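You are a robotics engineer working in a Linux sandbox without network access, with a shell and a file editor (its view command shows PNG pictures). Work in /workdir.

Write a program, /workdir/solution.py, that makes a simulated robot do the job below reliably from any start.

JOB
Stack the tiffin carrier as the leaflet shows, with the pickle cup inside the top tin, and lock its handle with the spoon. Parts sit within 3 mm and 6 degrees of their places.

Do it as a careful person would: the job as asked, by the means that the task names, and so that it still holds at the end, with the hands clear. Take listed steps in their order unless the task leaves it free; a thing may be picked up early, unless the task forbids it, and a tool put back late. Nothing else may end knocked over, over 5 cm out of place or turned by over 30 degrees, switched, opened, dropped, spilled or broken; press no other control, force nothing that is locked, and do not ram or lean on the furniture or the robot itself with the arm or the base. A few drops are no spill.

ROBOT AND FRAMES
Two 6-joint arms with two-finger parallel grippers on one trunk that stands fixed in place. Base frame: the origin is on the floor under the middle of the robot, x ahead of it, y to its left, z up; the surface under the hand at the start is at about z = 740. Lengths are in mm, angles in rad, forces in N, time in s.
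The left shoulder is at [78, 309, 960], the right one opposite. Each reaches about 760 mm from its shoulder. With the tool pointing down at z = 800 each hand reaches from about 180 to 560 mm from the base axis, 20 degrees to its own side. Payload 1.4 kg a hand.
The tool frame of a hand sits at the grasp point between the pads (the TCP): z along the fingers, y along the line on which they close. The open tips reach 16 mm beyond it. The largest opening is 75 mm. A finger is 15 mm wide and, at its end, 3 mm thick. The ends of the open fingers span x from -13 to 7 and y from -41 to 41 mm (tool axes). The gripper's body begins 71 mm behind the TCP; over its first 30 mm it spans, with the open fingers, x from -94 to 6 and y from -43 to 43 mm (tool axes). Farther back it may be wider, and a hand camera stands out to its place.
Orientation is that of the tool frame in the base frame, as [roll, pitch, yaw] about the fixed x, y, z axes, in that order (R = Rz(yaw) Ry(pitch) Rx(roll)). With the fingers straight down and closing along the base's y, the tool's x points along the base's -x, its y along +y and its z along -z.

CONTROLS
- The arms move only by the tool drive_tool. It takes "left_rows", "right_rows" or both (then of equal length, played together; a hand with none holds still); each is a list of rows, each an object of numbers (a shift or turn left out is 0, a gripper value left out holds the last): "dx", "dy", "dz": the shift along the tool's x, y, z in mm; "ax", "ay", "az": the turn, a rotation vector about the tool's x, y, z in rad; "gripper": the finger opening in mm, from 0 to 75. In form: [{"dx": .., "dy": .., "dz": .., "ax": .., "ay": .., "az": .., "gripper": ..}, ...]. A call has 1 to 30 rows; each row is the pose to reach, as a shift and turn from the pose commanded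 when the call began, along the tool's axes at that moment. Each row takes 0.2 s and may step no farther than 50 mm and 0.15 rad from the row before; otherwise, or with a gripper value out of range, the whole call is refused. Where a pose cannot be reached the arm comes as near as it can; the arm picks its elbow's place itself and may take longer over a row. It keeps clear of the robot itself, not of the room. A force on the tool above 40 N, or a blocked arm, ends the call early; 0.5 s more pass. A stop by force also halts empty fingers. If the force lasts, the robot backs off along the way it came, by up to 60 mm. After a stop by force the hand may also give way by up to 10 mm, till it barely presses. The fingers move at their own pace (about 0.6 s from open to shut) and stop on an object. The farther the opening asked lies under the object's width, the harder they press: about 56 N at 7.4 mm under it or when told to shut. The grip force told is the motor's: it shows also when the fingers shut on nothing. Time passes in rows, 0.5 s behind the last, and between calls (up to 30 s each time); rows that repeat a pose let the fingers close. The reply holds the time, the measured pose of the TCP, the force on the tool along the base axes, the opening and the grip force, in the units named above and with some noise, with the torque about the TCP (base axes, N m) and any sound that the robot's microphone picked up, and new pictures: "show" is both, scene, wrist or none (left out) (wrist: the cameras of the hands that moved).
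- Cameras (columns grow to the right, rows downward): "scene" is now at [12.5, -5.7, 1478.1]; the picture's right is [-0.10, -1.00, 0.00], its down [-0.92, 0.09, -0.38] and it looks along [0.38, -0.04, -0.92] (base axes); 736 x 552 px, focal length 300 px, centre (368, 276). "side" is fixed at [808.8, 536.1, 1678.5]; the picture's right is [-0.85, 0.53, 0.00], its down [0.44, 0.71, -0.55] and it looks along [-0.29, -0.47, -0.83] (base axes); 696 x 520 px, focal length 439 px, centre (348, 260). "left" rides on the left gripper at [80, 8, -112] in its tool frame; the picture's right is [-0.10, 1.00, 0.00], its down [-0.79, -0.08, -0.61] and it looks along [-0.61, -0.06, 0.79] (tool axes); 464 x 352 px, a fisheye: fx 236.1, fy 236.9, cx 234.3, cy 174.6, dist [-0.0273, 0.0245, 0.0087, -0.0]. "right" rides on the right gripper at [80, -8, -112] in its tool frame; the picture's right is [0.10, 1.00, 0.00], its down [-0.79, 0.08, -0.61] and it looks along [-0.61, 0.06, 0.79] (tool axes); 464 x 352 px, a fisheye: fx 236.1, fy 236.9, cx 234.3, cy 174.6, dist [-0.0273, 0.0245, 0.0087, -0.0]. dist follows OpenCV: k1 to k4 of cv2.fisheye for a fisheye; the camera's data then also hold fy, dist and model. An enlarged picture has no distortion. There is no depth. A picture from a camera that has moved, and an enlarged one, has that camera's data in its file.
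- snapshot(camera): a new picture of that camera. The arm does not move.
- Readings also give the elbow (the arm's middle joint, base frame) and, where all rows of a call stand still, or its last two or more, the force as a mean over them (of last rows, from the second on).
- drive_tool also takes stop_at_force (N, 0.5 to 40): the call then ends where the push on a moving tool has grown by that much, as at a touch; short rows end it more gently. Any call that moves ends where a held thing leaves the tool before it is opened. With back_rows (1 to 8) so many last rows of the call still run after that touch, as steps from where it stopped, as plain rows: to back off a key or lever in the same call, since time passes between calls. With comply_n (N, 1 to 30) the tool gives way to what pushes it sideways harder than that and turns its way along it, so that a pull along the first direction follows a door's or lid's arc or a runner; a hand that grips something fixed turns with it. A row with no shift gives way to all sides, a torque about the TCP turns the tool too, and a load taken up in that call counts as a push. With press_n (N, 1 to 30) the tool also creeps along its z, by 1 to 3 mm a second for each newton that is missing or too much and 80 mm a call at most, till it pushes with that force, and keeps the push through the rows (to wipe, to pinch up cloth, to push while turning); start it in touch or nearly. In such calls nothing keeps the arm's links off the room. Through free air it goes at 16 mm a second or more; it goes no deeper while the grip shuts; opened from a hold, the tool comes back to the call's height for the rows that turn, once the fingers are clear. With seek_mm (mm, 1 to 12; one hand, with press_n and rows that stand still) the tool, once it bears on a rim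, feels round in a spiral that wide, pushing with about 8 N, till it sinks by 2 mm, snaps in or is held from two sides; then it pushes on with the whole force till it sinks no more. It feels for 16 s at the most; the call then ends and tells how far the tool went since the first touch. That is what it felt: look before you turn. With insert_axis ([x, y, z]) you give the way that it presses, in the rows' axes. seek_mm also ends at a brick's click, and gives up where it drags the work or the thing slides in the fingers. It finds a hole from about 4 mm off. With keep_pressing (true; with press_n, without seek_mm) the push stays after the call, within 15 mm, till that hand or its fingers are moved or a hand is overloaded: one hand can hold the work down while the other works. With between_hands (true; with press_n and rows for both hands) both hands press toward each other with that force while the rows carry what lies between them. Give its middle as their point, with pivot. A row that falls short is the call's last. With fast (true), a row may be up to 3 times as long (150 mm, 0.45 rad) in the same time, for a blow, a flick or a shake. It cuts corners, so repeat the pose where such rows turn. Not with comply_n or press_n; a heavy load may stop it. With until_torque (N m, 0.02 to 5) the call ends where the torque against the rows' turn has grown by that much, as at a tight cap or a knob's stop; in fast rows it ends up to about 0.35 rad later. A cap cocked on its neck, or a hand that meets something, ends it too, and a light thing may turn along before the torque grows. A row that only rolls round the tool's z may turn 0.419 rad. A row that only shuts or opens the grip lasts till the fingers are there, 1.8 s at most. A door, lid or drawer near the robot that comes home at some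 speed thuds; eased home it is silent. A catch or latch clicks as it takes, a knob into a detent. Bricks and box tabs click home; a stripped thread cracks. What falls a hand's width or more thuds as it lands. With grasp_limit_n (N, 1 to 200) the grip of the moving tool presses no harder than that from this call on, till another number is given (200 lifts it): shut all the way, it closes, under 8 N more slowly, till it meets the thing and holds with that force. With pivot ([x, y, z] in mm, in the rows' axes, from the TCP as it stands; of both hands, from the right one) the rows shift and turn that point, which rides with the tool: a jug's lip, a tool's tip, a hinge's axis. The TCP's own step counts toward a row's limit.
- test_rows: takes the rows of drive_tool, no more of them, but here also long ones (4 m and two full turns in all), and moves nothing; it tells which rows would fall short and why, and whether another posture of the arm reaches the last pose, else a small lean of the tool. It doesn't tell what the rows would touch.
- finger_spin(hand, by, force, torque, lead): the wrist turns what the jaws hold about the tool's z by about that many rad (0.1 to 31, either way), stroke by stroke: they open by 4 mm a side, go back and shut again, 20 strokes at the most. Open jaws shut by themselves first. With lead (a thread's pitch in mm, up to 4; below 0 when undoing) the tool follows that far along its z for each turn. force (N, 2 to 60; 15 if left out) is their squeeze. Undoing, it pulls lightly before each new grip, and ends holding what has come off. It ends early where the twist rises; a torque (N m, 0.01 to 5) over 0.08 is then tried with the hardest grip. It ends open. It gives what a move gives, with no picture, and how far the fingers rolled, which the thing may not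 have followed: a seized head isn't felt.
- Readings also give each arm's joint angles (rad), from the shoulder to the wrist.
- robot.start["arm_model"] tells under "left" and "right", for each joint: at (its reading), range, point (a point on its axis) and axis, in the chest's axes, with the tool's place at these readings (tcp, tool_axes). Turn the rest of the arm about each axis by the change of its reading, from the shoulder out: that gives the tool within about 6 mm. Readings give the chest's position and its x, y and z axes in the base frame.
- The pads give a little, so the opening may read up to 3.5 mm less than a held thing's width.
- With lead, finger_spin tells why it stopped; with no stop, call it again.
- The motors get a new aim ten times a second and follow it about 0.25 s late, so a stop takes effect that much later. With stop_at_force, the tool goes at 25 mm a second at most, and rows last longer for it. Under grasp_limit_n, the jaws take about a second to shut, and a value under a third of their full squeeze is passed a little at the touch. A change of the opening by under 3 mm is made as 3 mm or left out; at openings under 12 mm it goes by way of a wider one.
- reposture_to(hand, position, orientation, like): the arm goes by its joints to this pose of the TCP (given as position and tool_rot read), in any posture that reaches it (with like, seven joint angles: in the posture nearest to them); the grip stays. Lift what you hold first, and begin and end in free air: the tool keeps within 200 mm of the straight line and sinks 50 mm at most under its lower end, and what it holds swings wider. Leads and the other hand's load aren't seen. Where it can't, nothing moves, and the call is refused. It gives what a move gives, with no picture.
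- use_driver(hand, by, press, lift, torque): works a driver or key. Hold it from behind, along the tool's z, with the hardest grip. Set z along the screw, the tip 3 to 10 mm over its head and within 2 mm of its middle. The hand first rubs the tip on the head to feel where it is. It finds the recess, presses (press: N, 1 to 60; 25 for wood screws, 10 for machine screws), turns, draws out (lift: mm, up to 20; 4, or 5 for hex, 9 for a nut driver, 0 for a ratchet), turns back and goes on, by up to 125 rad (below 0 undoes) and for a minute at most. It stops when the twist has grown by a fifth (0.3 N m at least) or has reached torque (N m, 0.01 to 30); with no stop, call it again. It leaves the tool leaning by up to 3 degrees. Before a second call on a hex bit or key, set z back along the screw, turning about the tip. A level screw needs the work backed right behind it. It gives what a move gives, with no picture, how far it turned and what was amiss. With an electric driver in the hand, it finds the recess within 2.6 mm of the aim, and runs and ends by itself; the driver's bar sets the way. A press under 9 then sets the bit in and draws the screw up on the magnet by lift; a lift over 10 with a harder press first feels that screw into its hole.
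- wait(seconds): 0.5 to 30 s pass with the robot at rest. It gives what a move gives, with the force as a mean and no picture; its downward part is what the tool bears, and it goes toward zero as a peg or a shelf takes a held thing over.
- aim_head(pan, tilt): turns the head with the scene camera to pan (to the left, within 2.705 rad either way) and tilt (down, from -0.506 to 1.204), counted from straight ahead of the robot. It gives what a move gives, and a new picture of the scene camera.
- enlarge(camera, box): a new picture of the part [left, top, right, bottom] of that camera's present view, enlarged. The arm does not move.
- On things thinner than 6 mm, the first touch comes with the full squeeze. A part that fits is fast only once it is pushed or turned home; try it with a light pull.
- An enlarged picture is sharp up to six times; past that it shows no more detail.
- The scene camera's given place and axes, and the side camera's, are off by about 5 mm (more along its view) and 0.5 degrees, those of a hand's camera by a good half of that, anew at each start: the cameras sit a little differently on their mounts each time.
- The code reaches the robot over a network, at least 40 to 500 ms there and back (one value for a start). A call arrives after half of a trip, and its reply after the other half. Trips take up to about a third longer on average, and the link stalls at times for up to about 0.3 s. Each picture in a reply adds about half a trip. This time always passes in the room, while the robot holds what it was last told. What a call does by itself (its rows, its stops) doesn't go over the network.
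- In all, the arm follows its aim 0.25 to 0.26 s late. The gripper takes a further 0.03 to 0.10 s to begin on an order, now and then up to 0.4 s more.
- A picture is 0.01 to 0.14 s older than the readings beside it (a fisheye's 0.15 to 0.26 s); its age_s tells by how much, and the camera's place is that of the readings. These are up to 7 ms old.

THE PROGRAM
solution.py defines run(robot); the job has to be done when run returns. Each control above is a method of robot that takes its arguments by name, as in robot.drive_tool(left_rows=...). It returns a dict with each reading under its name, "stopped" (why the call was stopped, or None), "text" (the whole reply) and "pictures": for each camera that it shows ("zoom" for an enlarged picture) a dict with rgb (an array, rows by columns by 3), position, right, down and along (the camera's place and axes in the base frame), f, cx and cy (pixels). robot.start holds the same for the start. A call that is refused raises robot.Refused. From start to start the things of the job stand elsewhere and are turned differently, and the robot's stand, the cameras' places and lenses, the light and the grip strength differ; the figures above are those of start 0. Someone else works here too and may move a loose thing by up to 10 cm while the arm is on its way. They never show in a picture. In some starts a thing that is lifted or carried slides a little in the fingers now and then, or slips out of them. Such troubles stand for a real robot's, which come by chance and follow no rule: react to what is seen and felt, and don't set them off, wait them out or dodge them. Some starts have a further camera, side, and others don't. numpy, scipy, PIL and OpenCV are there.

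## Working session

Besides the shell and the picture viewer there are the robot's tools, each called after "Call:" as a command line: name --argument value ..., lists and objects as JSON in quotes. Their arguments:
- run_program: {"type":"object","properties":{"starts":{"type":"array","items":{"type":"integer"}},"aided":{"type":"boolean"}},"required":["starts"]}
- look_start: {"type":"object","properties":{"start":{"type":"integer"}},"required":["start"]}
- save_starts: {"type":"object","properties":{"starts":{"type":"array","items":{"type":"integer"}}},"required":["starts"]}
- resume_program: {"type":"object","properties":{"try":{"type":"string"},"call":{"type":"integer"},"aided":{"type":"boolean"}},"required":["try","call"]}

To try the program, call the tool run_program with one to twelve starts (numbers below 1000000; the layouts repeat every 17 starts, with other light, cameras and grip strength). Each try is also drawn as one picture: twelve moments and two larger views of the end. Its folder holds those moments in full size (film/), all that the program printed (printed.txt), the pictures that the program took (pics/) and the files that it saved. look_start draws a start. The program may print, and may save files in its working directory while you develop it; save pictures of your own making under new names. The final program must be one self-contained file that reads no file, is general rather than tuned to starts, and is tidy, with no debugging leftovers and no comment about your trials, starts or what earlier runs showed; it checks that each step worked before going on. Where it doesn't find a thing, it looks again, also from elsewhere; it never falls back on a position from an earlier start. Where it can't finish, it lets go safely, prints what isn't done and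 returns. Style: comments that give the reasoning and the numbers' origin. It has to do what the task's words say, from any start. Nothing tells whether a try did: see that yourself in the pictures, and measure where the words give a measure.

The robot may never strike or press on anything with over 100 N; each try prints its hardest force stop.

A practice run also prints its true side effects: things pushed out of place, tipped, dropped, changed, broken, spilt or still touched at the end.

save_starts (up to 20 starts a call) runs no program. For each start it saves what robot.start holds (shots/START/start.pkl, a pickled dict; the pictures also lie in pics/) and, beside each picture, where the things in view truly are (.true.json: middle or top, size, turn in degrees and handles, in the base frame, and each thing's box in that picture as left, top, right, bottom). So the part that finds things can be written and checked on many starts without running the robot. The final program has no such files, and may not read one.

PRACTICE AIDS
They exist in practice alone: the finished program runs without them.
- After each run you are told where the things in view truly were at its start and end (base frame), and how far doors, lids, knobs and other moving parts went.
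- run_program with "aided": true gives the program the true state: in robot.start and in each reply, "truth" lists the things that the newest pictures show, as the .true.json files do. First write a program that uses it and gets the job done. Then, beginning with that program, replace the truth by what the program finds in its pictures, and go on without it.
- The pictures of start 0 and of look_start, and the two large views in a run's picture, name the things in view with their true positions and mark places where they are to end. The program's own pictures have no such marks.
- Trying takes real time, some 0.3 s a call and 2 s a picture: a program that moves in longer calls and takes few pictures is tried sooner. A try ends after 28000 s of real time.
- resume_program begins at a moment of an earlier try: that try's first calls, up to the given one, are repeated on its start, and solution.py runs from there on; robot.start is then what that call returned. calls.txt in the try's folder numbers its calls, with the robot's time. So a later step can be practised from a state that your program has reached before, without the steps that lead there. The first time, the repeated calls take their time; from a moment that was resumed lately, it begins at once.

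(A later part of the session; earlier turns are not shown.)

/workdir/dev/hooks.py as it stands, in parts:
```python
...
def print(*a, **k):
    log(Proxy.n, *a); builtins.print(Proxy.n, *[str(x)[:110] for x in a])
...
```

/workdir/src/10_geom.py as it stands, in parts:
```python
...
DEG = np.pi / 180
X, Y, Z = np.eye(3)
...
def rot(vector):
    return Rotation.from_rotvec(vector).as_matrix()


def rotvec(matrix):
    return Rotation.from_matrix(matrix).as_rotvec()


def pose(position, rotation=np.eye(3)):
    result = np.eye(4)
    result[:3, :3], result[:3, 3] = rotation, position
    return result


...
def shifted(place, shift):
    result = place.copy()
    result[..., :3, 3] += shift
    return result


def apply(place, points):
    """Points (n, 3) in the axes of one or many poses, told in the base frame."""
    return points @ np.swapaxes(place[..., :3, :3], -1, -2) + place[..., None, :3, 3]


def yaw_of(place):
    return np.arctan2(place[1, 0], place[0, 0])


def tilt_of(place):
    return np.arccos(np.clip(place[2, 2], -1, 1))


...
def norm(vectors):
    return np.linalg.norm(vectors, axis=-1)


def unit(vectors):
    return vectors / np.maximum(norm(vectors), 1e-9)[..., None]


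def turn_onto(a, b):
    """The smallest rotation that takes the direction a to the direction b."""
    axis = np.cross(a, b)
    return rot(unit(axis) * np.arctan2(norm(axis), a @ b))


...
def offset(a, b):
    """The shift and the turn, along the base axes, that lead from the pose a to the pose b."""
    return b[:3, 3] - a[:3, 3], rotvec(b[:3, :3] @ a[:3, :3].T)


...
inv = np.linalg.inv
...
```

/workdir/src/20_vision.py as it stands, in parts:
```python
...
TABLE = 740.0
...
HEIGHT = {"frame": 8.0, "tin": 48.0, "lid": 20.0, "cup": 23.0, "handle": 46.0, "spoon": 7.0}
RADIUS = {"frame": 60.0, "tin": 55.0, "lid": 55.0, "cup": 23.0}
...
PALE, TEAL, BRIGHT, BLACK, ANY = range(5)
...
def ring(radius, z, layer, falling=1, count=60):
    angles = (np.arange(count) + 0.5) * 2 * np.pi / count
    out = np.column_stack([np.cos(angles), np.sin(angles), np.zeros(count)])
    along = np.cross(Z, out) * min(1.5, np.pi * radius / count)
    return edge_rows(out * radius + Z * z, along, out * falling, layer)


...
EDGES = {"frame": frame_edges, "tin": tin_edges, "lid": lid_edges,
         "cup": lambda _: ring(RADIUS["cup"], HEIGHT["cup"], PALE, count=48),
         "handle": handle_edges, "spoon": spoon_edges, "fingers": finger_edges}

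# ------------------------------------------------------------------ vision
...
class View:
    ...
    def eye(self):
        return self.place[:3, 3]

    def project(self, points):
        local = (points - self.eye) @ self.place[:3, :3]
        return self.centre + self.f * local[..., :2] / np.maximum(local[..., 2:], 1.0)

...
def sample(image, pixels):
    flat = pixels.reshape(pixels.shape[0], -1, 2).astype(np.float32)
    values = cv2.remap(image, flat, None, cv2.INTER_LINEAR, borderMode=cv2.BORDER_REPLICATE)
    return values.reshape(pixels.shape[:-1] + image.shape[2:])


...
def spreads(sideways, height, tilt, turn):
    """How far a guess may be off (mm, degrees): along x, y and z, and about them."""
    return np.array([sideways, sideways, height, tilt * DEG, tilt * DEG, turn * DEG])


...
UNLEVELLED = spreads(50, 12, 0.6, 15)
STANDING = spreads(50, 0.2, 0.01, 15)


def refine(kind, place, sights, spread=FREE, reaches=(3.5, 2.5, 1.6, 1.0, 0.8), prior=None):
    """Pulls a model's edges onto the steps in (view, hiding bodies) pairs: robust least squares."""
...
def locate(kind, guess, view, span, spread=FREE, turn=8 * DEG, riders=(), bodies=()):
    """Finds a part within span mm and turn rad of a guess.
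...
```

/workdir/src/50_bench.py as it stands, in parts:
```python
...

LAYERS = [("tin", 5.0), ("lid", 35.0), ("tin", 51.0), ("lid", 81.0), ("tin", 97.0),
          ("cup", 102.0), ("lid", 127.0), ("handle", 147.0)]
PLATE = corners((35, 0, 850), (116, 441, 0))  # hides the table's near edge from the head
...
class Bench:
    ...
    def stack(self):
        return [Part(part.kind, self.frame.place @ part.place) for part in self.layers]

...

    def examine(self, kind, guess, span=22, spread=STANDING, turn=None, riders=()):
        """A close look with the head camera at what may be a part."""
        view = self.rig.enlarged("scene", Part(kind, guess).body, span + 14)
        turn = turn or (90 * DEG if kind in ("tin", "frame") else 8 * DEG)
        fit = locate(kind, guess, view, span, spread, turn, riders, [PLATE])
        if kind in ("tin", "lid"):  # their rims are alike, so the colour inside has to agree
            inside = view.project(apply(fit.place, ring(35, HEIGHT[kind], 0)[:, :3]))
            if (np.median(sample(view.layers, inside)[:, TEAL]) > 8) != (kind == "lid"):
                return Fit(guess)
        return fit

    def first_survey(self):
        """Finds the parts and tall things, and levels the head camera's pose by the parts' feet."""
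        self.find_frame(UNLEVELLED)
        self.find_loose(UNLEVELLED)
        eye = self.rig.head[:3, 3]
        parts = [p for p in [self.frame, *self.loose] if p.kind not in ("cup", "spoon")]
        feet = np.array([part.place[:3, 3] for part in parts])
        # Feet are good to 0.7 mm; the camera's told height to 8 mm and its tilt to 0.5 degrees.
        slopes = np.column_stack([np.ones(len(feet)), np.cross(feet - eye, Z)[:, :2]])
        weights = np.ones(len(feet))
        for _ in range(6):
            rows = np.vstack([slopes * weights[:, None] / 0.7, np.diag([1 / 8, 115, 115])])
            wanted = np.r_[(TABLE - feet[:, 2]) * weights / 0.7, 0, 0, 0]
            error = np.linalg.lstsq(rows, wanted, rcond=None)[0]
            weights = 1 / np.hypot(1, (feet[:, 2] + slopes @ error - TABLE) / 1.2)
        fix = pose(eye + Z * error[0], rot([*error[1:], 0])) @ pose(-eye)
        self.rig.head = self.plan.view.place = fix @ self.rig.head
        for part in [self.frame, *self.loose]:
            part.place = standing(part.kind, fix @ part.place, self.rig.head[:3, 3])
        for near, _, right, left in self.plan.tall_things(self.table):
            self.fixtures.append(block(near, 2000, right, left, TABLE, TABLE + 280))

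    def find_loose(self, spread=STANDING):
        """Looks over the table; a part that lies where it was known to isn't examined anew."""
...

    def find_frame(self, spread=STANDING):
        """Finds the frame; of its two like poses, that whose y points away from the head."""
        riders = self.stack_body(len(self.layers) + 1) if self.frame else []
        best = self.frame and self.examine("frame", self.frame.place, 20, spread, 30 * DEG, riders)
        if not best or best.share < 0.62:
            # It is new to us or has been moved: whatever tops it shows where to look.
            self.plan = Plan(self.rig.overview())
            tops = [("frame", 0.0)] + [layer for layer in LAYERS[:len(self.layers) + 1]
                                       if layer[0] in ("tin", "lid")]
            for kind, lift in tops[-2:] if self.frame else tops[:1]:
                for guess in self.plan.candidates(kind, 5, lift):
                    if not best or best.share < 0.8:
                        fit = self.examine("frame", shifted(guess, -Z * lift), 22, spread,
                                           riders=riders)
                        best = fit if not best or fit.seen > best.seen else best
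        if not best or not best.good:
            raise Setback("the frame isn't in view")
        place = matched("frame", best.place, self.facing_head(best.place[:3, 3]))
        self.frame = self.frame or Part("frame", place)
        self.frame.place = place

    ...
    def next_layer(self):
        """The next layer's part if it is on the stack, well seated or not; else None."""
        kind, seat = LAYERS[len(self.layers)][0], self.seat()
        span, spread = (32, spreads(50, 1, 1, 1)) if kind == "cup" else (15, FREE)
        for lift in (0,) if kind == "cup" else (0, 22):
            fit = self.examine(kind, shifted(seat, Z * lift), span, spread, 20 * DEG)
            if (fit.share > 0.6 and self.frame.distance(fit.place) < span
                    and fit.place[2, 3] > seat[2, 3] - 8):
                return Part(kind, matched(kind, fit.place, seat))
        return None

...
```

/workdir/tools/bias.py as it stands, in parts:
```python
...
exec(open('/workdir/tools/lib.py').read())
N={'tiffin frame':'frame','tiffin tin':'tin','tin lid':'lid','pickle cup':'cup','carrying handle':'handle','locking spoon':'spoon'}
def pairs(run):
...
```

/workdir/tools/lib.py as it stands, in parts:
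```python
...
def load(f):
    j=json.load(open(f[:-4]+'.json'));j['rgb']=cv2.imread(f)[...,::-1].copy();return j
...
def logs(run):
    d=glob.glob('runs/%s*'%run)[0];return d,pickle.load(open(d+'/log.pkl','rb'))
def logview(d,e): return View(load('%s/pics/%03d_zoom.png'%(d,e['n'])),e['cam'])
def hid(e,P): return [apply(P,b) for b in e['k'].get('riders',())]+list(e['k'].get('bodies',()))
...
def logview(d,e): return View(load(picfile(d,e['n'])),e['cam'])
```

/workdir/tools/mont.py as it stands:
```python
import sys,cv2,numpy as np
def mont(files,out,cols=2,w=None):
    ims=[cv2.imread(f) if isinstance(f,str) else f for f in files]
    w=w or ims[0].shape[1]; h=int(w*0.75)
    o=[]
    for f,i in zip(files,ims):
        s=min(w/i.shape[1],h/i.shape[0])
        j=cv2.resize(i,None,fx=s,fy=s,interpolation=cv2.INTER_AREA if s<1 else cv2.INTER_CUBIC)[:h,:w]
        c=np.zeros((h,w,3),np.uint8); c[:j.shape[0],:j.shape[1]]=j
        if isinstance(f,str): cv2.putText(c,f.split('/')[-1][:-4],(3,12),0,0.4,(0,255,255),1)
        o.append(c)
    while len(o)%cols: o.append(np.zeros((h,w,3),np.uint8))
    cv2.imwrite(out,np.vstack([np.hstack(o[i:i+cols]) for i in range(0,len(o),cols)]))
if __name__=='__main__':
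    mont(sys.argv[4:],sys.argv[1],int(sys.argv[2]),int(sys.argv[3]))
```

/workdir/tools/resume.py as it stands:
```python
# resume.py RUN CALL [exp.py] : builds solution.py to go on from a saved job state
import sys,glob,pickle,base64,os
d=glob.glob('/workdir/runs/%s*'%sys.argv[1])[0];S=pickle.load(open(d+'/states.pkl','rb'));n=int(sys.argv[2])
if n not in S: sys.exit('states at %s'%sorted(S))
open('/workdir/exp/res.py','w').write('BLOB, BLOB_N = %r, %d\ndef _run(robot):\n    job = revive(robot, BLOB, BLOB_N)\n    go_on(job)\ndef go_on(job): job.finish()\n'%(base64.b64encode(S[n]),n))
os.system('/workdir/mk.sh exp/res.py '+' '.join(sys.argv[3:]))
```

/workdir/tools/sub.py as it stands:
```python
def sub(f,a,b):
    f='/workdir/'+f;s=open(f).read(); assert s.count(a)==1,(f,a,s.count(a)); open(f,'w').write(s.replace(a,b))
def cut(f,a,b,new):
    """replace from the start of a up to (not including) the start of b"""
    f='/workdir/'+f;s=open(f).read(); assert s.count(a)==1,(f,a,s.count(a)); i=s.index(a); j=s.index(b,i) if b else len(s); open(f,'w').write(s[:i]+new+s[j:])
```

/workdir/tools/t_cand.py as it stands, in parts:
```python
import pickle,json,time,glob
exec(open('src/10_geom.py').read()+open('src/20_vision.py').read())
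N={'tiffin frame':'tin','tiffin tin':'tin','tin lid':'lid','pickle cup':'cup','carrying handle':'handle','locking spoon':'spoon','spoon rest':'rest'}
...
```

View /workdir/view/a.png

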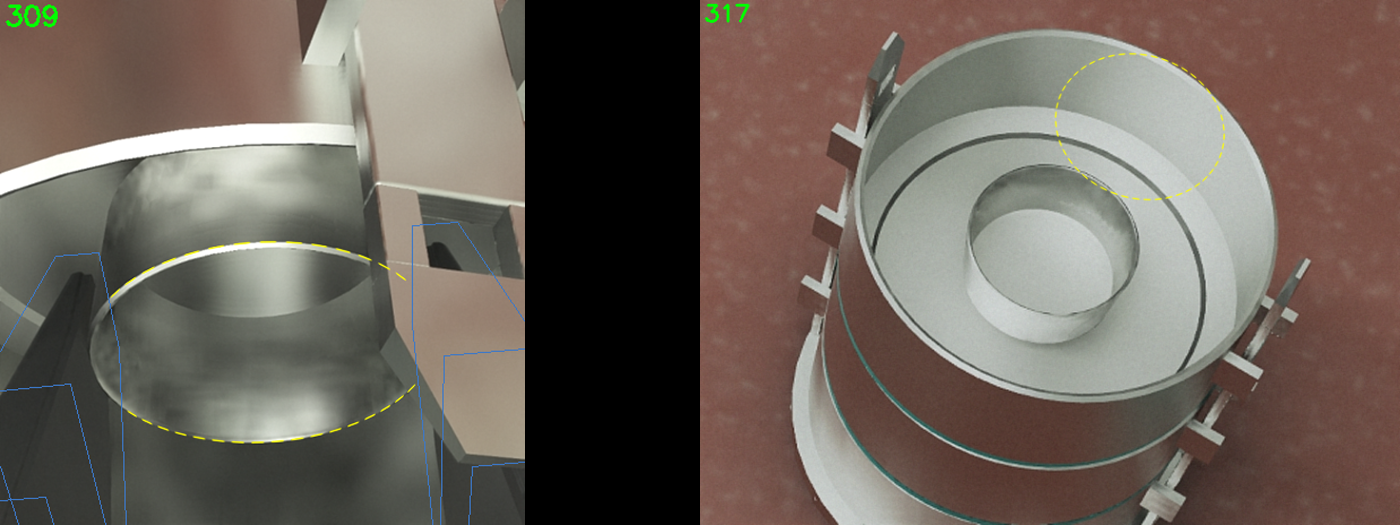

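```bash
cd /workdir && cat > /tmp/t1.py <<'E'
exec(open('/workdir/tools/lib.py').read())
EDGES['cup in tin']=lambda _: ring(23.1,23,BRIGHT,falling=-1,count=48)
for run,n in(('021_start12',317),('021_start3',427),('021_start10',356)):
    d,L=logs(run)
    for e in L:
        if e['n']==n and 'fit' in e:
            v=logview(d,e);f=locate('cup in tin',e['guess'],v,*e['a'])
            print(run,round(f.share,2),offset(e['guess'],f.place)[0],[t['centre'] for t in e['truth'] if 'cup' in t['name'] or 'frame' in t['name']])
            g=locate('tin',shifted(e['guess'],-4.7*Z),v,10,spreads(5,.1,.01,5));print('   tin',round(g.share,2),offset(e['guess'],g.place)[0])
    # empty tins: false positives
    for e in L:
        if e['who']=='examine' and e['kind']=='tin' and e['fit'][2,3]>743 and e['share']>.6:
            v=logview(d,e);f=locate('cup in tin',shifted(e['fit'],4.7*Z),v,32,spreads(50,1,1,1));print('  empty',round(f.share,2),end='')
    print()
E
python3 /tmp/t1.py; for r in 021_start12 021_start3 021_start10; do python3 tools/bias.py $r; done
```

```text
021_start12 0.98 [ 1.3  0.2 -0.5] [[352.0, 0.0, 829.0], [354.0, 0.0, 854.0]]
   tin 0.89 [-0.5  0.3 -4.7]
  empty 0.11  empty 0.12  empty 0.12  empty 0.14
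021_start3 0.96 [ 1.6 -0.4 -0.5] [[384.0, 44.0, 829.0], [386.0, 43.0, 854.0]]
   tin 0.75 [-0.2 -0.5 -4.7]
  empty 0.15  empty 0.15  empty 0.14  empty 0.11  empty 0.12
021_start10 0.98 [ 1.3  0.8 -0.5] [[347.0, -4.0, 829.0], [349.0, -4.0, 854.0]]
   tin 0.88 [-0.   0.  -4.7]
  empty 0.16  empty 0.16  empty 0.12  empty 0.15  empty 0.12  empty 0.12
021_start12 planar [4.5 2.6] 0.04 res 0.46
('examine', 'cup', 0) 1 [-0.3 -0.3 -1.8  0.  10. ] [0. 0. 0. 0. 0.]
('examine', 'frame', 0) 1 [ 0.4  0.3  0.4 -0.1  9. ] [0. 0. 0. 0. 0.]
('examine', 'frame', 40) 4 [ 0.2 -0.1 -0.6 -1.3  7.6] [0.2 0.4 0.  0.9 0.3]
('examine', 'frame', 80) 1 [-0.5 -0.  -0.6 -0.6  7.2] [0. 0. 0. 0. 0.]
('examine', 'frame', 100) 1 [-0.3  0.1 -0.6 -0.7  7.3] [0. 0. 0. 0. 0.]
('examine', 'frame', 140) 7 [ 0.1 -0.8 -0.7 -1.5  7.5] [0.  0.  0.  0.  0.1]
('examine', 'handle', 0) 1 [ 0.3 -0.5  0.4 -0.1  9.2] [0. 0. 0. 0. 0.]
('examine', 'lid', 0) 4 [ 0.  -0.1  0.   0.  10. ] [0.4 0.5 0.5 0.  0.7]
('examine', 'lid', 46) 1 [ 0.3 -0.3 -1.2  0.  10. ] [0. 0. 0. 0. 0.]
('examine', 'lid', 92) 1 [-1.  -0.2 -0.7  0.   9.8] [0. 0. 0. 0. 0.]
('examine', 'tin', 46) 4 [-0.1  0.1 -0.4 -0.2  9.5] [0.4 0.5 0.8 0.3 0.4]
('examine', 'tin', 92) 1 [-1.5 -0.3 -1.8  0.4  9. ] [0. 0. 0. 0. 0.]
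('examine', 'tin', 138) 1 [-2.1 -0.1 -1.4 -0.4  9. ] [0. 0. 0. 0. 0.]
('watch', 'frame', 0) 12 [-0.3 -0.2 -0.5 -0.4  8.7] [0.7 0.8 0.2 0.6 0.6]
('watch', 'frame', 40) 12 [ 0.3 -0.1 -0.6 -1.1  7.4] [0.2 0.2 0.  1.9 0.5]
('watch', 'frame', 80) 6 [-0.4 -0.  -0.6 -0.8  8. ] [0.1 0.  0.  0.1 0.3]
('watch', 'frame', 100) 4 [-0.2  0.2 -0.6 -1.6  7.8] [0.2 0.4 0.  0.6 0.3]
('watch', 'lid', 46) 4 [-0.4 -0.5 -1.3  0.   9.8] [0.4 0.3 0.4 0.  0.4]
('watch', 'lid', 92) 6 [-0.7 -0.4 -0.8  0.   9.8] [0.5 0.3 0.4 0.  0.3]
('watch', 'lid', 138) 1 [-1.1  0.3 -0.7  0.  10. ] [0. 0. 0. 0. 0.]
('watch', 'tin', 46) 1 [-1.   0.4 -1.8 -0.1  8.8] [0. 0. 0. 0. 0.]
('watch', 'tin', 92) 3 [-2.  -0.5 -1.4 -0.2  9.1] [0.3 0.3 0.1 0.2 0.1]
('watch', 'tin', 138) 4 [-2.1 -0.8 -1.3 -0.   9.5] [0.3 0.2 0.2 0.4 0.2]
('watch', 'tin', 184) 4 [-2.4 -0.4 -1.   0.2  9.8] [0.2 0.2 0.2 0.1 0.1]
('watch', 'tin', 230) 6 [-2.9 -1.  -1.2  0.   9.6] [0.6 0.4 0.1 0.3 0.1]
021_start3 planar [ 2.2 -3. ] 0.17 res 0.40
('examine', 'cup', 0) 1 [ 0.1  0.8 -0.2  0.  10. ] [0. 0. 0. 0. 0.]
('examine', 'frame', 0) 1 [ 0.5  0.8  1.3 -0.4  9.4] [0. 0. 0. 0. 0.]
('examine', 'frame', 40) 5 [ 0.  -0.1 -0.5 -0.5  8.4] [0.4 0.4 0.  0.6 0.5]
('examine', 'frame', 80) 1 [-0.  -0.2 -0.6 -0.6  7.8] [0. 0. 0. 0. 0.]
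('examine', 'frame', 100) 3 [ 0.  -0.3 -0.6 -0.6  7.9] [0.  0.  0.  0.5 0.1]
('examine', 'frame', 140) 7 [ 0.1 -0.3 -0.8 -1.   7.6] [0.  0.  0.1 0.1 0.1]
('examine', 'handle', 0) 1 [-0.4  0.2  0.4  0.   8.9] [0. 0. 0. 0. 0.]
('examine', 'lid', 0) 5 [ 0.4 -0.1  0.   0.  10. ] [0.3 0.4 0.2 0.  0.3]
('examine', 'lid', 46) 1 [-0.4  0.4 -1.3  0.   9.9] [0. 0. 0. 0. 0.]
('examine', 'lid', 92) 1 [-0.2  0.  -0.2  0.   9.6] [0. 0. 0. 0. 0.]
('examine', 'tin', 46) 4 [-0.4  0.2 -0.3  0.   9.4] [0.5 0.3 0.4 0.4 0.3]
('examine', 'tin', 92) 1 [-1.6 -0.4 -0.7 -0.4  9.1] [0. 0. 0. 0. 0.]
('examine', 'tin', 138) 1 [-1.3 -0.4 -1.6  0.3  7.7] [0. 0. 0. 0. 0.]
('watch', 'frame', 0) 12 [-0.1  0.5 -0.5 -0.3  7.9] [0.6 1.5 0.7 2.6 0.7]
('watch', 'frame', 40) 12 [-0.3 -0.  -0.5 -0.6  8.1] [0.1 0.2 0.  2.  0.4]
('watch', 'frame', 80) 4 [ 0.  -0.3 -0.6 -0.7  8.1] [0.1 0.1 0.  0.5 0.5]
('watch', 'frame', 100) 5 [ 0.1 -0.2 -0.7 -0.7  7.8] [0.1 0.  0.  0.6 0.2]
('watch', 'handle', 0) 2 [-0.4  1.2 -2.6  0.3  7.8] [0.5 0.2 0.1 0.1 1.3]
('watch', 'lid', 46) 5 [-0.5 -0.1 -0.   0.   9.1] [0.2 0.3 0.5 0.  0.3]
('watch', 'lid', 92) 4 [-0.1 -0.1  0.1  0.   8.3] [0.3 0.4 0.5 0.  0.6]
('watch', 'lid', 138) 1 [0.5 0.3 0.5 0.  9.8] [0. 0. 0. 0. 0.]
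('watch', 'tin', 46) 1 [-1.4  0.  -0.7 -0.4  8.9] [0. 0. 0. 0. 0.]
('watch', 'tin', 92) 2 [-1.8  0.3 -0.9  0.   8.9] [0.1 0.3 0.2 0.2 0.1]
('watch', 'tin', 138) 4 [-1.9  0.2 -0.9 -0.   9. ] [0.4 0.1 0.5 0.2 0.3]
('watch', 'tin', 184) 6 [-2.4 -0.1 -0.5 -0.   9.7] [0.4 0.1 0.3 0.5 0.2]
('watch', 'tin', 230) 6 [-1.6 -0.2 -0.2 -0.1  9.5] [0.8 0.9 0.5 0.3 0.3]
021_start10 planar [ 6.7 10. ] -0.6 res 0.46
('examine', 'cup', 0) 1 [-0.4 -0.4  0.9  0.  10. ] [0. 0. 0. 0. 0.]
('examine', 'frame', 0) 1 [ 0.2 -0.1  0.6  0.4  9.3] [0. 0. 0. 0. 0.]
('examine', 'frame', 40) 4 [-0.3 -0.2 -0.5  0.6  8.3] [0.1 0.2 0.  0.8 0.2]
('examine', 'frame', 80) 1 [-0.4  0.3 -0.6 -1.3  7.6] [0. 0. 0. 0. 0.]
('examine', 'frame', 100) 1 [-0.5 -0.4 -0.6 -1.3  7.9] [0. 0. 0. 0. 0.]
('examine', 'frame', 140) 8 [ 0.2 -0.3 -0.7 -0.9  7.4] [0.2 0.1 0.  0.2 0.2]
('examine', 'handle', 0) 1 [-0.3  0.1  1.4 -0.1  7.1] [0. 0. 0. 0. 0.]
('examine', 'lid', 0) 3 [-0.3 -0.4 -0.3  0.  10. ] [0.4 0.5 0.2 0.  0. ]
('examine', 'lid', 46) 1 [-0.4 -0.4 -0.2  0.   9.9] [0. 0. 0. 0. 0.]
('examine', 'lid', 92) 1 [-1.1 -0.6 -0.5  0.   9.9] [0. 0. 0. 0. 0.]
('examine', 'tin', 46) 5 [ 0.1  0.1 -0.1  0.4  8.8] [0.7 0.5 0.7 0.4 0.3]
('examine', 'tin', 92) 1 [-0.8  0.3 -0.1  0.5  9.2] [0. 0. 0. 0. 0.]
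('examine', 'tin', 138) 1 [-1.8 -0.4 -1.3  0.5  9. ] [0. 0. 0. 0. 0.]
('watch', 'frame', 0) 11 [-0.1  0.1 -0.5 -0.2  9.2] [0.7 0.8 0.2 0.7 0.5]
('watch', 'frame', 40) 10 [-0.3 -0.2 -0.6 -0.5  8.1] [0.5 0.3 0.  0.7 0.3]
('watch', 'frame', 80) 5 [-0.4  0.4 -0.6 -1.4  8.1] [0.1 0.  0.  0.1 0.3]
('watch', 'frame', 100) 13 [-0.4 -0.4 -0.6 -2.4  7.9] [0.1 0.1 0.  6.3 0.6]
('watch', 'handle', 0) 1 [ 1.3  3.7 -0.9 -0.5  7.5] [0. 0. 0. 0. 0.]
('watch', 'lid', 46) 3 [-0.2 -0.4  0.2  0.   9.4] [0.1 0.3 0.2 0.  0.4]
('watch', 'lid', 92) 5 [-0.4 -0.3 -0.3  0.   9.5] [0.2 0.2 0.5 0.  0.4]
('watch', 'lid', 138) 1 [-1.  -0.7  0.1  0.  10. ] [0. 0. 0. 0. 0.]
('watch', 'tin', 46) 1 [-1.3 -0.4 -0.3 -0.2  8.6] [0. 0. 0. 0. 0.]
('watch', 'tin', 92) 3 [-1.4  0.2 -0.2  0.1  8.7] [0.1 0.4 0.1 0.1 0.1]
('watch', 'tin', 138) 3 [-2.4  0.2 -0.6 -0.1  9.1] [0.1 0.4 0.1 0.  0.1]
('watch', 'tin', 184) 11 [-2.5  0.5  5.  -0.3  9.7] [0.4 0.5 2.6 0.3 0.2]
('watch', 'tin', 230) 8 [-3.  -0.6 -0.5  0.1  9.5] [0.4 0.6 1.5 0.2 0.1]
```

```bash
cd /workdir && cat > /tmp/t2.py <<'E'
exec(open('/workdir/tools/lib.py').read())
ims=[]
d,L=logs('021_start12')
E=[e for e in L if e.get('kind')=='tin' and e['who'] in('examine','watch') and e['share']>.8]
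pick=[E[0],E[1]]+[e for e in E if e['who']=='examine'][3:6]+[[e for e in E if e['who']=='watch'][1]]
for e in pick:
    v=logview(d,e);P=e['fit'];a=np.arange(720)/2*DEG;r=np.arange(49,61,.125)
    a0=np.arctan2(*(P[:2,3]-v.eye[:2])[::-1])-yaw_of(P)
    pts=np.stack([r[:,None]*np.cos(a+a0),r[:,None]*np.sin(a+a0),48+0*r[:,None]*a],-1)
    im=np.clip(sample(v.rgb,v.project(apply(P,pts)))[...,::-1]*1.2,0,255).astype(np.uint8)
    im=cv2.resize(im,None,fx=2,fy=1);im[48,::6]=(0,255,255);cv2.putText(im,'%d z%.0f t%.1f'%(e['n'],P[2,3],tilt_of(P)/DEG),(4,90),0,.5,(0,255,0),1);ims.append(im)
    T=min([t for t in e['truth'] if t['name']=='tiffin tin'],key=lambda t:norm(np.array(t['centre'])-P[:3,3]-24*Z));print(e['n'],P[:3,3],rotvec(turn_onto(Z,P[:3,2]))/DEG,T)
cv2.imwrite('view/a.png',np.vstack(ims))
E
python3 /tmp/t2.py
```

```text
18 [458.2 601.  733.4] [-0.3 -0.1  0. ] {'name': 'tiffin tin', 'centre': [457.0, 602.0, 764.0], 'size': [128.0, 110.0, 48.0], 'yaw': -140.0, 'tilt': 0, 'foot_top_z': [740.0, 788.0]}
19 [440.6 392.5 735.2] [-0.4  0.   0. ] {'name': 'tiffin tin', 'centre': [440.0, 395.0, 764.0], 'size': [128.0, 110.0, 48.0], 'yaw': -100.0, 'tilt': 0, 'foot_top_z': [740.0, 788.0]}
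101 [352.5   0.8 743. ] [0.3 0.2 0. ] {'name': 'tiffin tin', 'centre': [348.0, -2.0, 769.0], 'size': [128.0, 110.0, 48.0], 'yaw': 84.0, 'tilt': 0, 'foot_top_z': [745.0, 793.0]}
194 [355.8   1.9 790.3] [0.5 0.2 0. ] {'name': 'tiffin tin', 'centre': [352.0, -1.0, 816.0], 'size': [128.0, 110.0, 48.0], 'yaw': 77.0, 'tilt': 0, 'foot_top_z': [791.0, 840.0]}
274 [356.3   3.  836.6] [ 0.4 -0.   0. ] {'name': 'tiffin tin', 'centre': [353.0, 0.0, 862.0], 'size': [128.0, 110.0, 48.0], 'yaw': 76.0, 'tilt': 0, 'foot_top_z': [838.0, 886.0]}
81 [349.1  -0.5 920.1] [ 0.2 -0.1  0. ] {'name': 'tiffin tin', 'centre': [346.0, -3.0, 945.0], 'size': [128.0, 110.0, 48.0], 'yaw': 84.0, 'tilt': 0, 'foot_top_z': [921.0, 970.0]}
```

View /workdir/view/a.png

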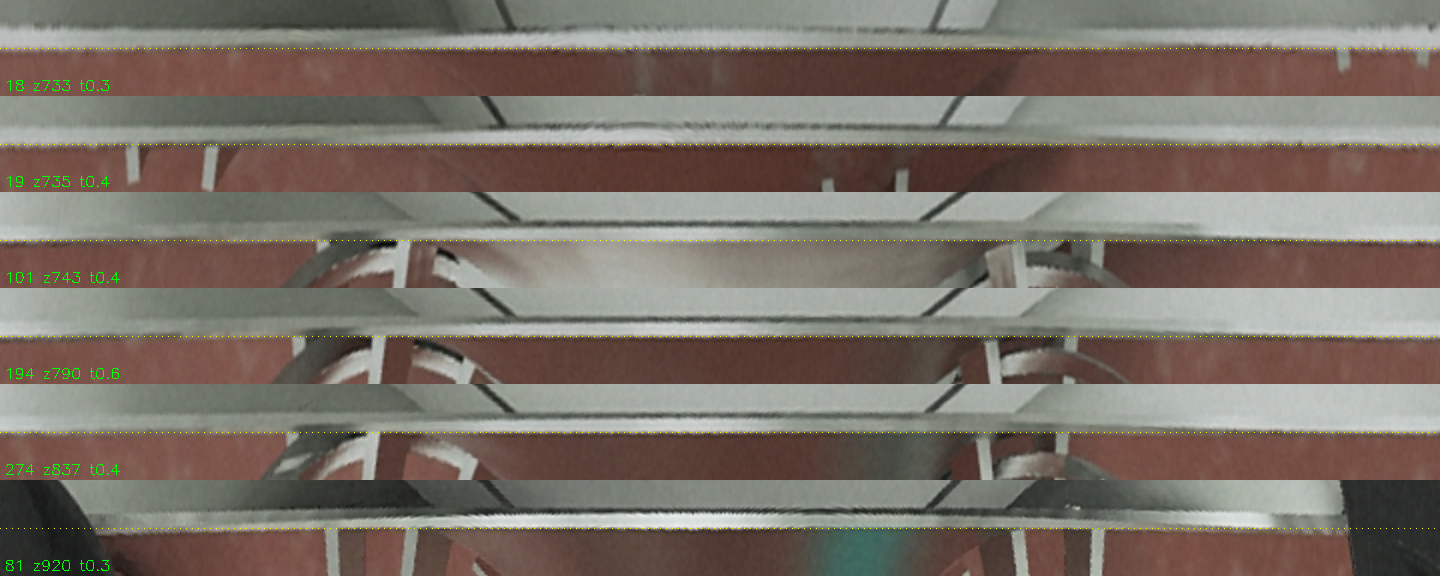

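```bash
cd /workdir && cat > /tmp/t3.py <<'E'
exec(open('/workdir/tools/lib.py').read())
from scipy.optimize import least_squares
N={'tiffin frame':'frame','tiffin tin':'tin','tin lid':'lid','pickle cup':'cup','carrying handle':'handle','locking spoon':'spoon'}
for run in sys.argv[1:]:
    d,L=logs(run);EE=[e for e in L if e['who']=='examine'];cam=EE[-1]['cam'];out=[]
    print(run,'levelling fix',offset(EE[0]['cam'],cam)[0],np.round(offset(EE[0]['cam'],cam)[1]/DEG,2).tolist())
    for e in L:
        if e['who'] in('examine','watch') and e['share']>.7 and e['truth'] and e['kind'] in RADIUS:
            k=e['kind'];P=cam@inv(e['cam'])@e['fit'];T=[t for t in e['truth'] if N.get(t['name'])==k]
            if not T: continue
            h=HEIGHT[k];tr=[np.array(t['centre'])+Z*(h-t['size'][2]/2-.5*(k in('frame','cup'))) for t in T];p=apply(P,Z[None]*h)[0]
            i=np.argmin(norm(np.array(tr)-p));t=tr[i]
            if norm(t-p)<20 and T[i]['tilt']<1.5 and all(norm(t-o[1])>.5 for o in out): out.append((p,t,k,rotvec(turn_onto(Z,P[:3,2]))/DEG))
    Pp=np.array([o[0] for o in out]);T=np.array([o[1] for o in out]);eye=cam[:3,3]
    def res(x):
        return (np.cross(unit((Pp-eye)@rot(x[3:]).T),T-eye-x[:3])).ravel()
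    r=least_squares(res,np.zeros(6),loss='soft_l1',f_scale=.5);x=r.x;C=np.sqrt(np.diag(inv(r.jac.T@r.jac)))*.35
    print('  n',len(out),'eye fix',x[:3],'+-',C[:3],'rot',np.round(x[3:]/DEG,2).tolist(),np.round(C[3:]/DEG,2).tolist(),'res %.2f'%res(x).std())
    dep=norm(Pp-eye)-norm(T-eye-x[:3])
    for k in RADIUS: print('  ',k,' '.join('(%d,%d,%d)%.1f'%(*t[:2],t[2]-740,q) for (p,t,kk,_),q in list(zip(out,dep)) if kk==k and (t[2]<790 or np.random.rand()<.25))[:330])
E
python3 /tmp/t3.py 021_start12 021_start3 021_start10
```

```text
021_start12 levelling fix [0. 0. 0.] [0.4, -0.28, 0.0]
  n 47 eye fix [ 2.8 -1.   3.6] +- [0.7 0.5 0.4] rot [-0.09, 0.56, -0.06] [0.04, 0.05, 0.03] res 0.33
   frame (429,139,8)0.0 (344,0,16)-0.1 (345,-3,8)-0.3 (346,-3,8)-0.3 (347,-3,8)-0.3 (348,-2,8)-0.2 (350,-1,8)-0.1 (352,-1,8)-0.2 (352,0,8)0.0
   tin (457,602,48)2.7 (440,395,48)1.2 (621,35,48)2.8 (349,-3,207)0.8 (349,-1,171)1.1 (352,1,155)1.8
   lid (283,-151,20)-0.2 (276,513,20)0.2 (529,-197,20)0.8 (210,-150,20)-1.9 (347,-3,55)1.4 (350,0,124)0.5 (351,-1,123)1.0
   cup (263,370,23)1.2
021_start3 levelling fix [ 0.   0.  -4.4] [-0.05, -0.19, 0.0]
  n 47 eye fix [5.1 3.2 3.1] +- [0.6 0.5 0.5] rot [-0.04, 0.54, -0.14] [0.03, 0.05, 0.03] res 0.36
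   frame (517,80,8)-0.2 (565,29,8)2.6 (377,39,19)0.5 (378,41,8)0.6 (379,41,8)0.4 (380,41,8)0.5 (381,42,8)0.4 (382,42,8)0.5 (384,44,8)0.3
   tin (523,293,48)1.4 (466,494,48)1.9 (655,-92,48)2.8 (383,41,53)1.2 (384,42,230)1.2 (384,42,169)1.0 (385,44,100)0.9 (386,44,230)1.4
   lid (345,227,20)0.7 (423,-92,20)1.2 (422,-283,20)0.8 (381,41,79)1.4 (382,42,78)0.3 (384,41,55)1.9 (420,-90,20)0.9 (461,-62,20)1.3 (384,43,124)1.1 (385,44,117)0.2 (385,44,102)1.0
   cup (293,452,23)0.2
021_start10 levelling fix [ 0.   0.  -4.1] [-0.06, -0.14, 0.0]
  n 52 eye fix [  1.6 -10.5   3.4] +- [0.7 0.5 0.4] rot [0.05, 0.63, 0.63] [0.03, 0.05, 0.03] res 0.37
   frame (404,7,8)-0.1 (404,5,8)0.9 (342,-4,15)-0.2 (343,-6,8)0.4 (343,-5,8)0.7 (344,-5,8)0.4 (345,-5,8)0.3 (346,-5,8)0.4 (347,-5,8)0.3 (347,-4,8)0.3
   tin (520,186,48)2.0 (366,466,48)1.0 (586,-75,48)3.2 (345,-6,173)0.7 (345,-4,64)0.3 (347,-3,108)0.5 (354,-4,227)-5.1 (351,-6,203)-5.3 (598,-76,48)3.1
   lid (340,-147,20)0.9 (364,-316,20)1.2 (312,173,20)0.2 (410,0,103)0.5 (344,-4,77)0.1 (371,-6,124)1.5 (345,-3,125)0.8 (347,-4,116)1.6
   cup (316,278,23)-1.8
```

```bash
cd /workdir && cat > /tmp/t4.py <<'E'
exec(open('/workdir/tools/lib.py').read())
np.set_printoptions(precision=2)
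need={'021_start12':(-.09,.56),'021_start3':(-.04,.54),'021_start10':(.05,.63)}
for run in need:
    d,L=logs(run);EE=[e for e in L if e['who']=='examine'];cam=EE[-1]['cam'];print(run,'expect',-np.array(need[run]))
    last=None
    for e in EE:
        if e['kind']=='frame' and e['share']>.6 and (last is None or e['n']>last+20):
            last=e['n'];v=logview(d,e);B=hid(e,e['fit'])
            f=refine('frame',e['fit'],[(v,B)],spreads(50,12,2,15),(2.5,1.6,1.0,.8,.8))
            P=cam@inv(e['cam'])@f.place;Q=cam@inv(e['cam'])@e['fit']
            print('  ',e['n'],'%.2f->%.2f'%(e['share'],f.share),P[:3,3],rotvec(turn_onto(Z,P[:3,2]))[:2]/DEG,'was',rotvec(turn_onto(Z,Q[:3,2]))[:2]/DEG)
E
python3 /tmp/t4.py
```

```text
021_start12 expect [ 0.09 -0.56]
   12 0.62->0.61 [483.34 432.22 716.31] [ 0.2  -0.32] was [ 0.21 -0.32]
   57 0.83->0.94 [350.2   -0.86 738.44] [ 0.13 -0.32] was [ 0. -0.]
   100 0.75->0.91 [352.65  -0.32 738.7 ] [ 0.15 -0.33] was [ 0. -0.]
   151 0.76->0.92 [352.74  -0.11 738.51] [ 0.12 -0.31] was [ 0. -0.]
   193 0.72->0.88 [356.67   1.79 739.51] [ 0.12 -0.41] was [ 0.01 -0.  ]
   236 0.73->0.89 [356.85   2.   739.59] [ 0.14 -0.42] was [ 0.01 -0.  ]
   273 0.71->0.87 [357.25   2.16 739.63] [ 0.15 -0.42] was [ 0.01 -0.  ]
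   316 0.74->0.90 [357.3    2.12 739.43] [ 0.14 -0.39] was [ 0.01 -0.  ]
   340 0.74->0.90 [357.34   2.12 739.32] [ 0.14 -0.38] was [ 0.01 -0.  ]
021_start3 expect [ 0.04 -0.54]
   13 0.94->0.94 [518.59  79.17 741.81] [ 0.13 -0.44] was [ 0.13 -0.43]
   49 0.95->0.96 [518.49  79.16 742.21] [ 0.19 -0.64] was [ 0. -0.]
   105 0.84->0.93 [380.75  39.75 739.72] [ 0.12 -0.31] was [ 0. -0.]
   151 0.84->0.90 [384.15  40.11 740.33] [ 0.13 -0.33] was [ 0. -0.]
   190 0.84->0.91 [384.23  40.17 740.36] [ 0.13 -0.31] was [ 0. -0.]
   240 0.78->0.87 [386.36  41.99 740.39] [ 0.14 -0.3 ] was [ 0.01 -0.  ]
   285 0.79->0.88 [386.46  42.01 740.13] [ 0.13 -0.29] was [ 0.01 -0.  ]
   329 0.79->0.87 [386.42  42.01 740.39] [ 0.14 -0.31] was [ 0.01 -0.  ]
   374 0.75->0.82 [386.45  41.93 740.33] [ 0.13 -0.29] was [ 0.01 -0.  ]
   426 0.78->0.86 [386.7   42.02 739.86] [ 0.13 -0.25] was [ 0.01 -0.  ]
   447 0.75->0.85 [386.54  42.   740.3 ] [ 0.14 -0.29] was [ 0.02 -0.01]
021_start10 expect [-0.05 -0.63]
   10 0.93->0.93 [410.68  12.66 741.11] [ 0.09 -0.54] was [ 0.09 -0.54]
   47 0.86->0.95 [410.93  10.56 740.21] [ 0.1 -0.4] was [ 0. -0.]
   76 0.83->0.93 [350.45   0.45 738.86] [ 0.04 -0.34] was [ 0. -0.]
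   113 0.83->0.93 [351.85   1.04 739.61] [ 0.07 -0.41] was [ 0. -0.]
   147 0.82->0.90 [352.08   1.23 739.27] [ 0.07 -0.36] was [ 0. -0.]
   188 0.76->0.88 [353.81   1.73 739.62] [ 0.1  -0.42] was [ 0. -0.]
   226 0.79->0.88 [353.85   1.95 739.23] [ 0.07 -0.36] was [ 0.01 -0.  ]
   274 0.79->0.87 [353.79   1.89 739.6 ] [ 0.06 -0.4 ] was [ 0.01 -0.  ]
   313 0.75->0.82 [354.34   2.24 740.16] [ 0.09 -0.51] was [ 0.01 -0.  ]
   355 0.74->0.81 [353.94   2.09 740.31] [ 0.07 -0.44] was [ 0.01 -0.  ]
   379 0.74->0.83 [354.23   2.12 740.33] [ 0.1 -0.5] was [ 0.01 -0.  ]
```

```bash
cd /workdir && python3 -c "
import cv2
im=cv2.imread('runs/021_start12/film.png');print(im.shape);h=im.shape[0];cv2.imwrite('view/a.png',im[int(h*0.55):])"; ls runs/021_start12/film
```

```text
(1000, 1280, 3)
00_0s.png
01_18s.png
02_49s.png
03_96s.png
04_147s.png
05_202s.png
06_274s.png
07_380s.png
08_499s.png
09_576s.png
10_587s.png
11_598s.png
```

View /workdir/view/a.png

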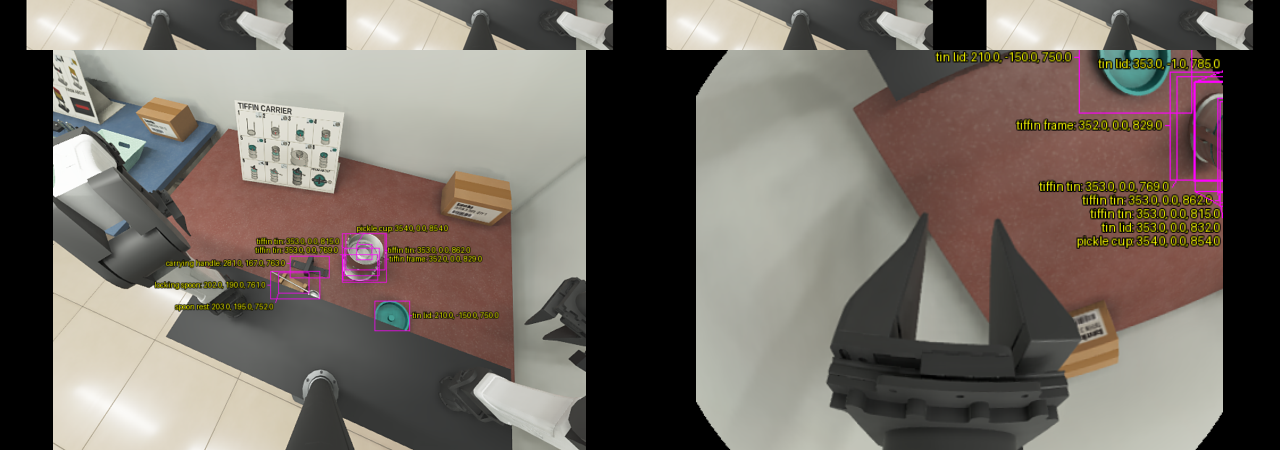

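```bash
cd /workdir && cat > /tmp/t5.py <<'E'
import json,glob
for i in range(17):
    S={}
    for f in glob.glob(f'shots/{i}/pics/*.true.json')+glob.glob(f'shots/{i+17}/pics/*.true.json'):
        for t in json.load(open(f))['things']: S.setdefault(t['name'],t)
    s=S.get('locking spoon');r=S.get('spoon rest');fr=S['tiffin frame']
    print(i,s and (s['centre'],s['yaw'],s['tilt'],s.get('foot_top_z')),r and (r['centre'],r['yaw']),'frame',fr['centre'][:2],fr['yaw'])
print(s,r)
E
python3 /tmp/t5.py; cat > /tmp/p.py <<'E'
exec(open('/workdir/tools/sub.py').read())
sub('src/50_bench.py','''LAYERS = [("tin", 5.0), ("lid", 35.0), ("tin", 51.0), ("lid", 81.0), ("tin", 97.0),
          ("cup", 102.0), ("lid", 127.0), ("handle", 147.0)]''','''LAYERS = [("tin", 5.0), ("lid", 35.3), ("tin", 51.4), ("lid", 81.7), ("tin", 97.8),
          ("cup", 102.5), ("lid", 128.1), ("handle", 148.1)]''')
sub('src/20_vision.py','''count=48),
         "handle"''','''count=48),
         "cup in tin": lambda _: ring(RADIUS["cup"], HEIGHT["cup"], BRIGHT, falling=-1, count=48),
         "handle"''')
sub('src/20_vision.py','''STANDING = spreads(50, 0.2, 0.01, 15)
''','''STANDING = spreads(50, 0.2, 0.01, 15)
UPRIGHT = spreads(50, 0.4, 0.3, 15)  # for the frame, whose posts show the camera's tilt
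''')
sub('src/50_bench.py','''spread=STANDING, turn=None, riders=()):''','''spread=STANDING, turn=None, riders=(), model=None):''')
sub('src/50_bench.py','''fit = locate(kind, guess, view, span, spread, turn, riders, [PLATE])''','''fit = locate(model or kind, guess, view, span, spread, turn, riders, [PLATE])''')
cut('src/50_bench.py','''        """Finds the parts and tall things, and levels''','''        self.rig.head = self.plan.view.place''','''        """Finds the parts and tall things, and corrects the head camera's pose by them.

        The frame's posts show its tilt, and the parts' feet its height.
        """
        self.find_frame(UNLEVELLED)
        self.find_loose(UNLEVELLED)
        eye = self.rig.head[:3, 3]
        fix = pose(eye, turn_onto(self.frame.place[:3, 2], Z)) @ pose(-eye)
        feet = [(fix @ part.place)[2, 3] for part in [self.frame, *self.loose]
                if part.kind in ("frame", "tin", "lid")]
        fix = shifted(fix, Z * (TABLE - np.median(feet)))
''')
sub('src/50_bench.py','def find_frame(self, spread=STANDING):','def find_frame(self, spread=UPRIGHT):')
sub('src/50_bench.py','''span, spread, 20 * DEG)
            if (fit''','''span, spread, 20 * DEG,
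                               model="cup in tin" if kind == "cup" else None)
            if (fit''')
E
python3 /tmp/p.py && python3 tools/resume.py 021_start12 316; python3 tools/resume.py 021_start3 1;python3 tools/resume.py 021_start10 1; sed -n 314,318p runs/021_start12/calls.txt | cut -c1-100
```

```text
0 ([313.0, 73.0, 761.0], -101.0, 15, [754.0, 768.0]) ([315.0, 78.0, 752.0], -101.0) frame [605.0, 5.0] -32.0
1 ([207.0, 123.0, 761.0], -98.0, 15, [754.0, 768.0]) ([208.0, 129.0, 752.0], -98.0) frame [471.0, 62.0] 19.0
2 ([261.0, 136.0, 761.0], -90.0, 15, [754.0, 768.0]) ([262.0, 141.0, 752.0], -90.0) frame [471.0, 187.0] 94.0
3 ([244.0, 38.0, 761.0], -95.0, 15, [754.0, 768.0]) ([245.0, 43.0, 752.0], -95.0) frame [517.0, 80.0] 7.0
4 ([198.0, -99.0, 761.0], -88.0, 15, [754.0, 768.0]) ([198.0, -94.0, 752.0], -88.0) frame [403.0, -30.0] -91.0
5 ([292.0, 59.0, 761.0], -93.0, 15, [754.0, 768.0]) ([293.0, 64.0, 752.0], -93.0) frame [522.0, 108.0] -101.0
6 ([196.0, 1.0, 761.0], -105.0, 15, [754.0, 768.0]) ([198.0, 6.0, 752.0], -105.0) frame [423.0, -32.0] 78.0
7 ([293.0, 0.0, 761.0], -80.0, 15, [754.0, 768.0]) ([293.0, 5.0, 752.0], -80.0) frame [567.0, 101.0] -84.0
8 ([181.0, 210.0, 761.0], -90.0, 15, [754.0, 768.0]) ([181.0, 215.0, 752.0], -90.0) frame [434.0, 162.0] 177.0
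9 ([209.0, 99.0, 761.0], -94.0, 15, [754.0, 768.0]) ([210.0, 104.0, 752.0], -94.0) frame [399.0, 119.0] -96.0
10 ([194.0, -52.0, 761.0], -75.0, 15, [754.0, 768.0]) ([193.0, -47.0, 752.0], -75.0) frame [404.0, 7.0] -95.0
11 ([257.0, 147.0, 761.0], -96.0, 15, [754.0, 768.0]) ([258.0, 153.0, 752.0], -96.0) frame [523.0, 144.0] -121.0
12 ([202.0, 190.0, 761.0], -98.0, 15, [754.0, 768.0]) ([203.0, 195.0, 752.0], -98.0) frame [429.0, 139.0] -138.0
13 ([188.0, 3.0, 761.0], -93.0, 15, [754.0, 768.0]) ([189.0, 8.0, 752.0], -93.0) frame [461.0, 11.0] -72.0
14 ([294.0, 103.0, 761.0], -90.0, 15, [754.0, 768.0]) ([294.0, 109.0, 752.0], -90.0) frame [543.0, 94.0] -9.0
15 ([203.0, 42.0, 761.0], -113.0, 15, [754.0, 768.0]) ([205.0, 47.0, 752.0], -113.0) frame [504.0, 44.0] 86.0
16 ([215.0, -43.0, 761.0], -92.0, 15, [754.0, 768.0]) ([215.0, -38.0, 752.0], -92.0) frame [489.0, -29.0] 58.0
{'name': 'locking spoon', 'centre': [215.0, -43.0, 761.0], 'size': [200.0, 28.0, 8.0], 'yaw': -92.0, 'tilt': 15, 'foot_top_z': [754.0, 768.0], 'box': [376, 188, 428, 247]} {'name': 'spoon rest', 'centre': [215.0, -38.0, 752.0], 'size': [100.0, 40.0, 24.0], 'yaw': -92.0, 'tilt': 0, 'foot_top_z': [740.0, 764.0], 'box': [383, 201, 423, 242]}
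314 568.5 s drive_tool
315 574.3 s drive_tool
316 574.5 s enlarge
317 575.1 s enlarge
318 575.5 s snapshotstates at [23, 49, 61, 105, 151, 152, 190, 191, 240, 241, 260, 285, 329, 330, 374, 375, 426, 433, 440, 447, 454, 461]
states at [20, 47, 76, 113, 114, 147, 148, 188, 189, 226, 227, 274, 313, 314, 355, 361, 367, 373, 379, 385]
```

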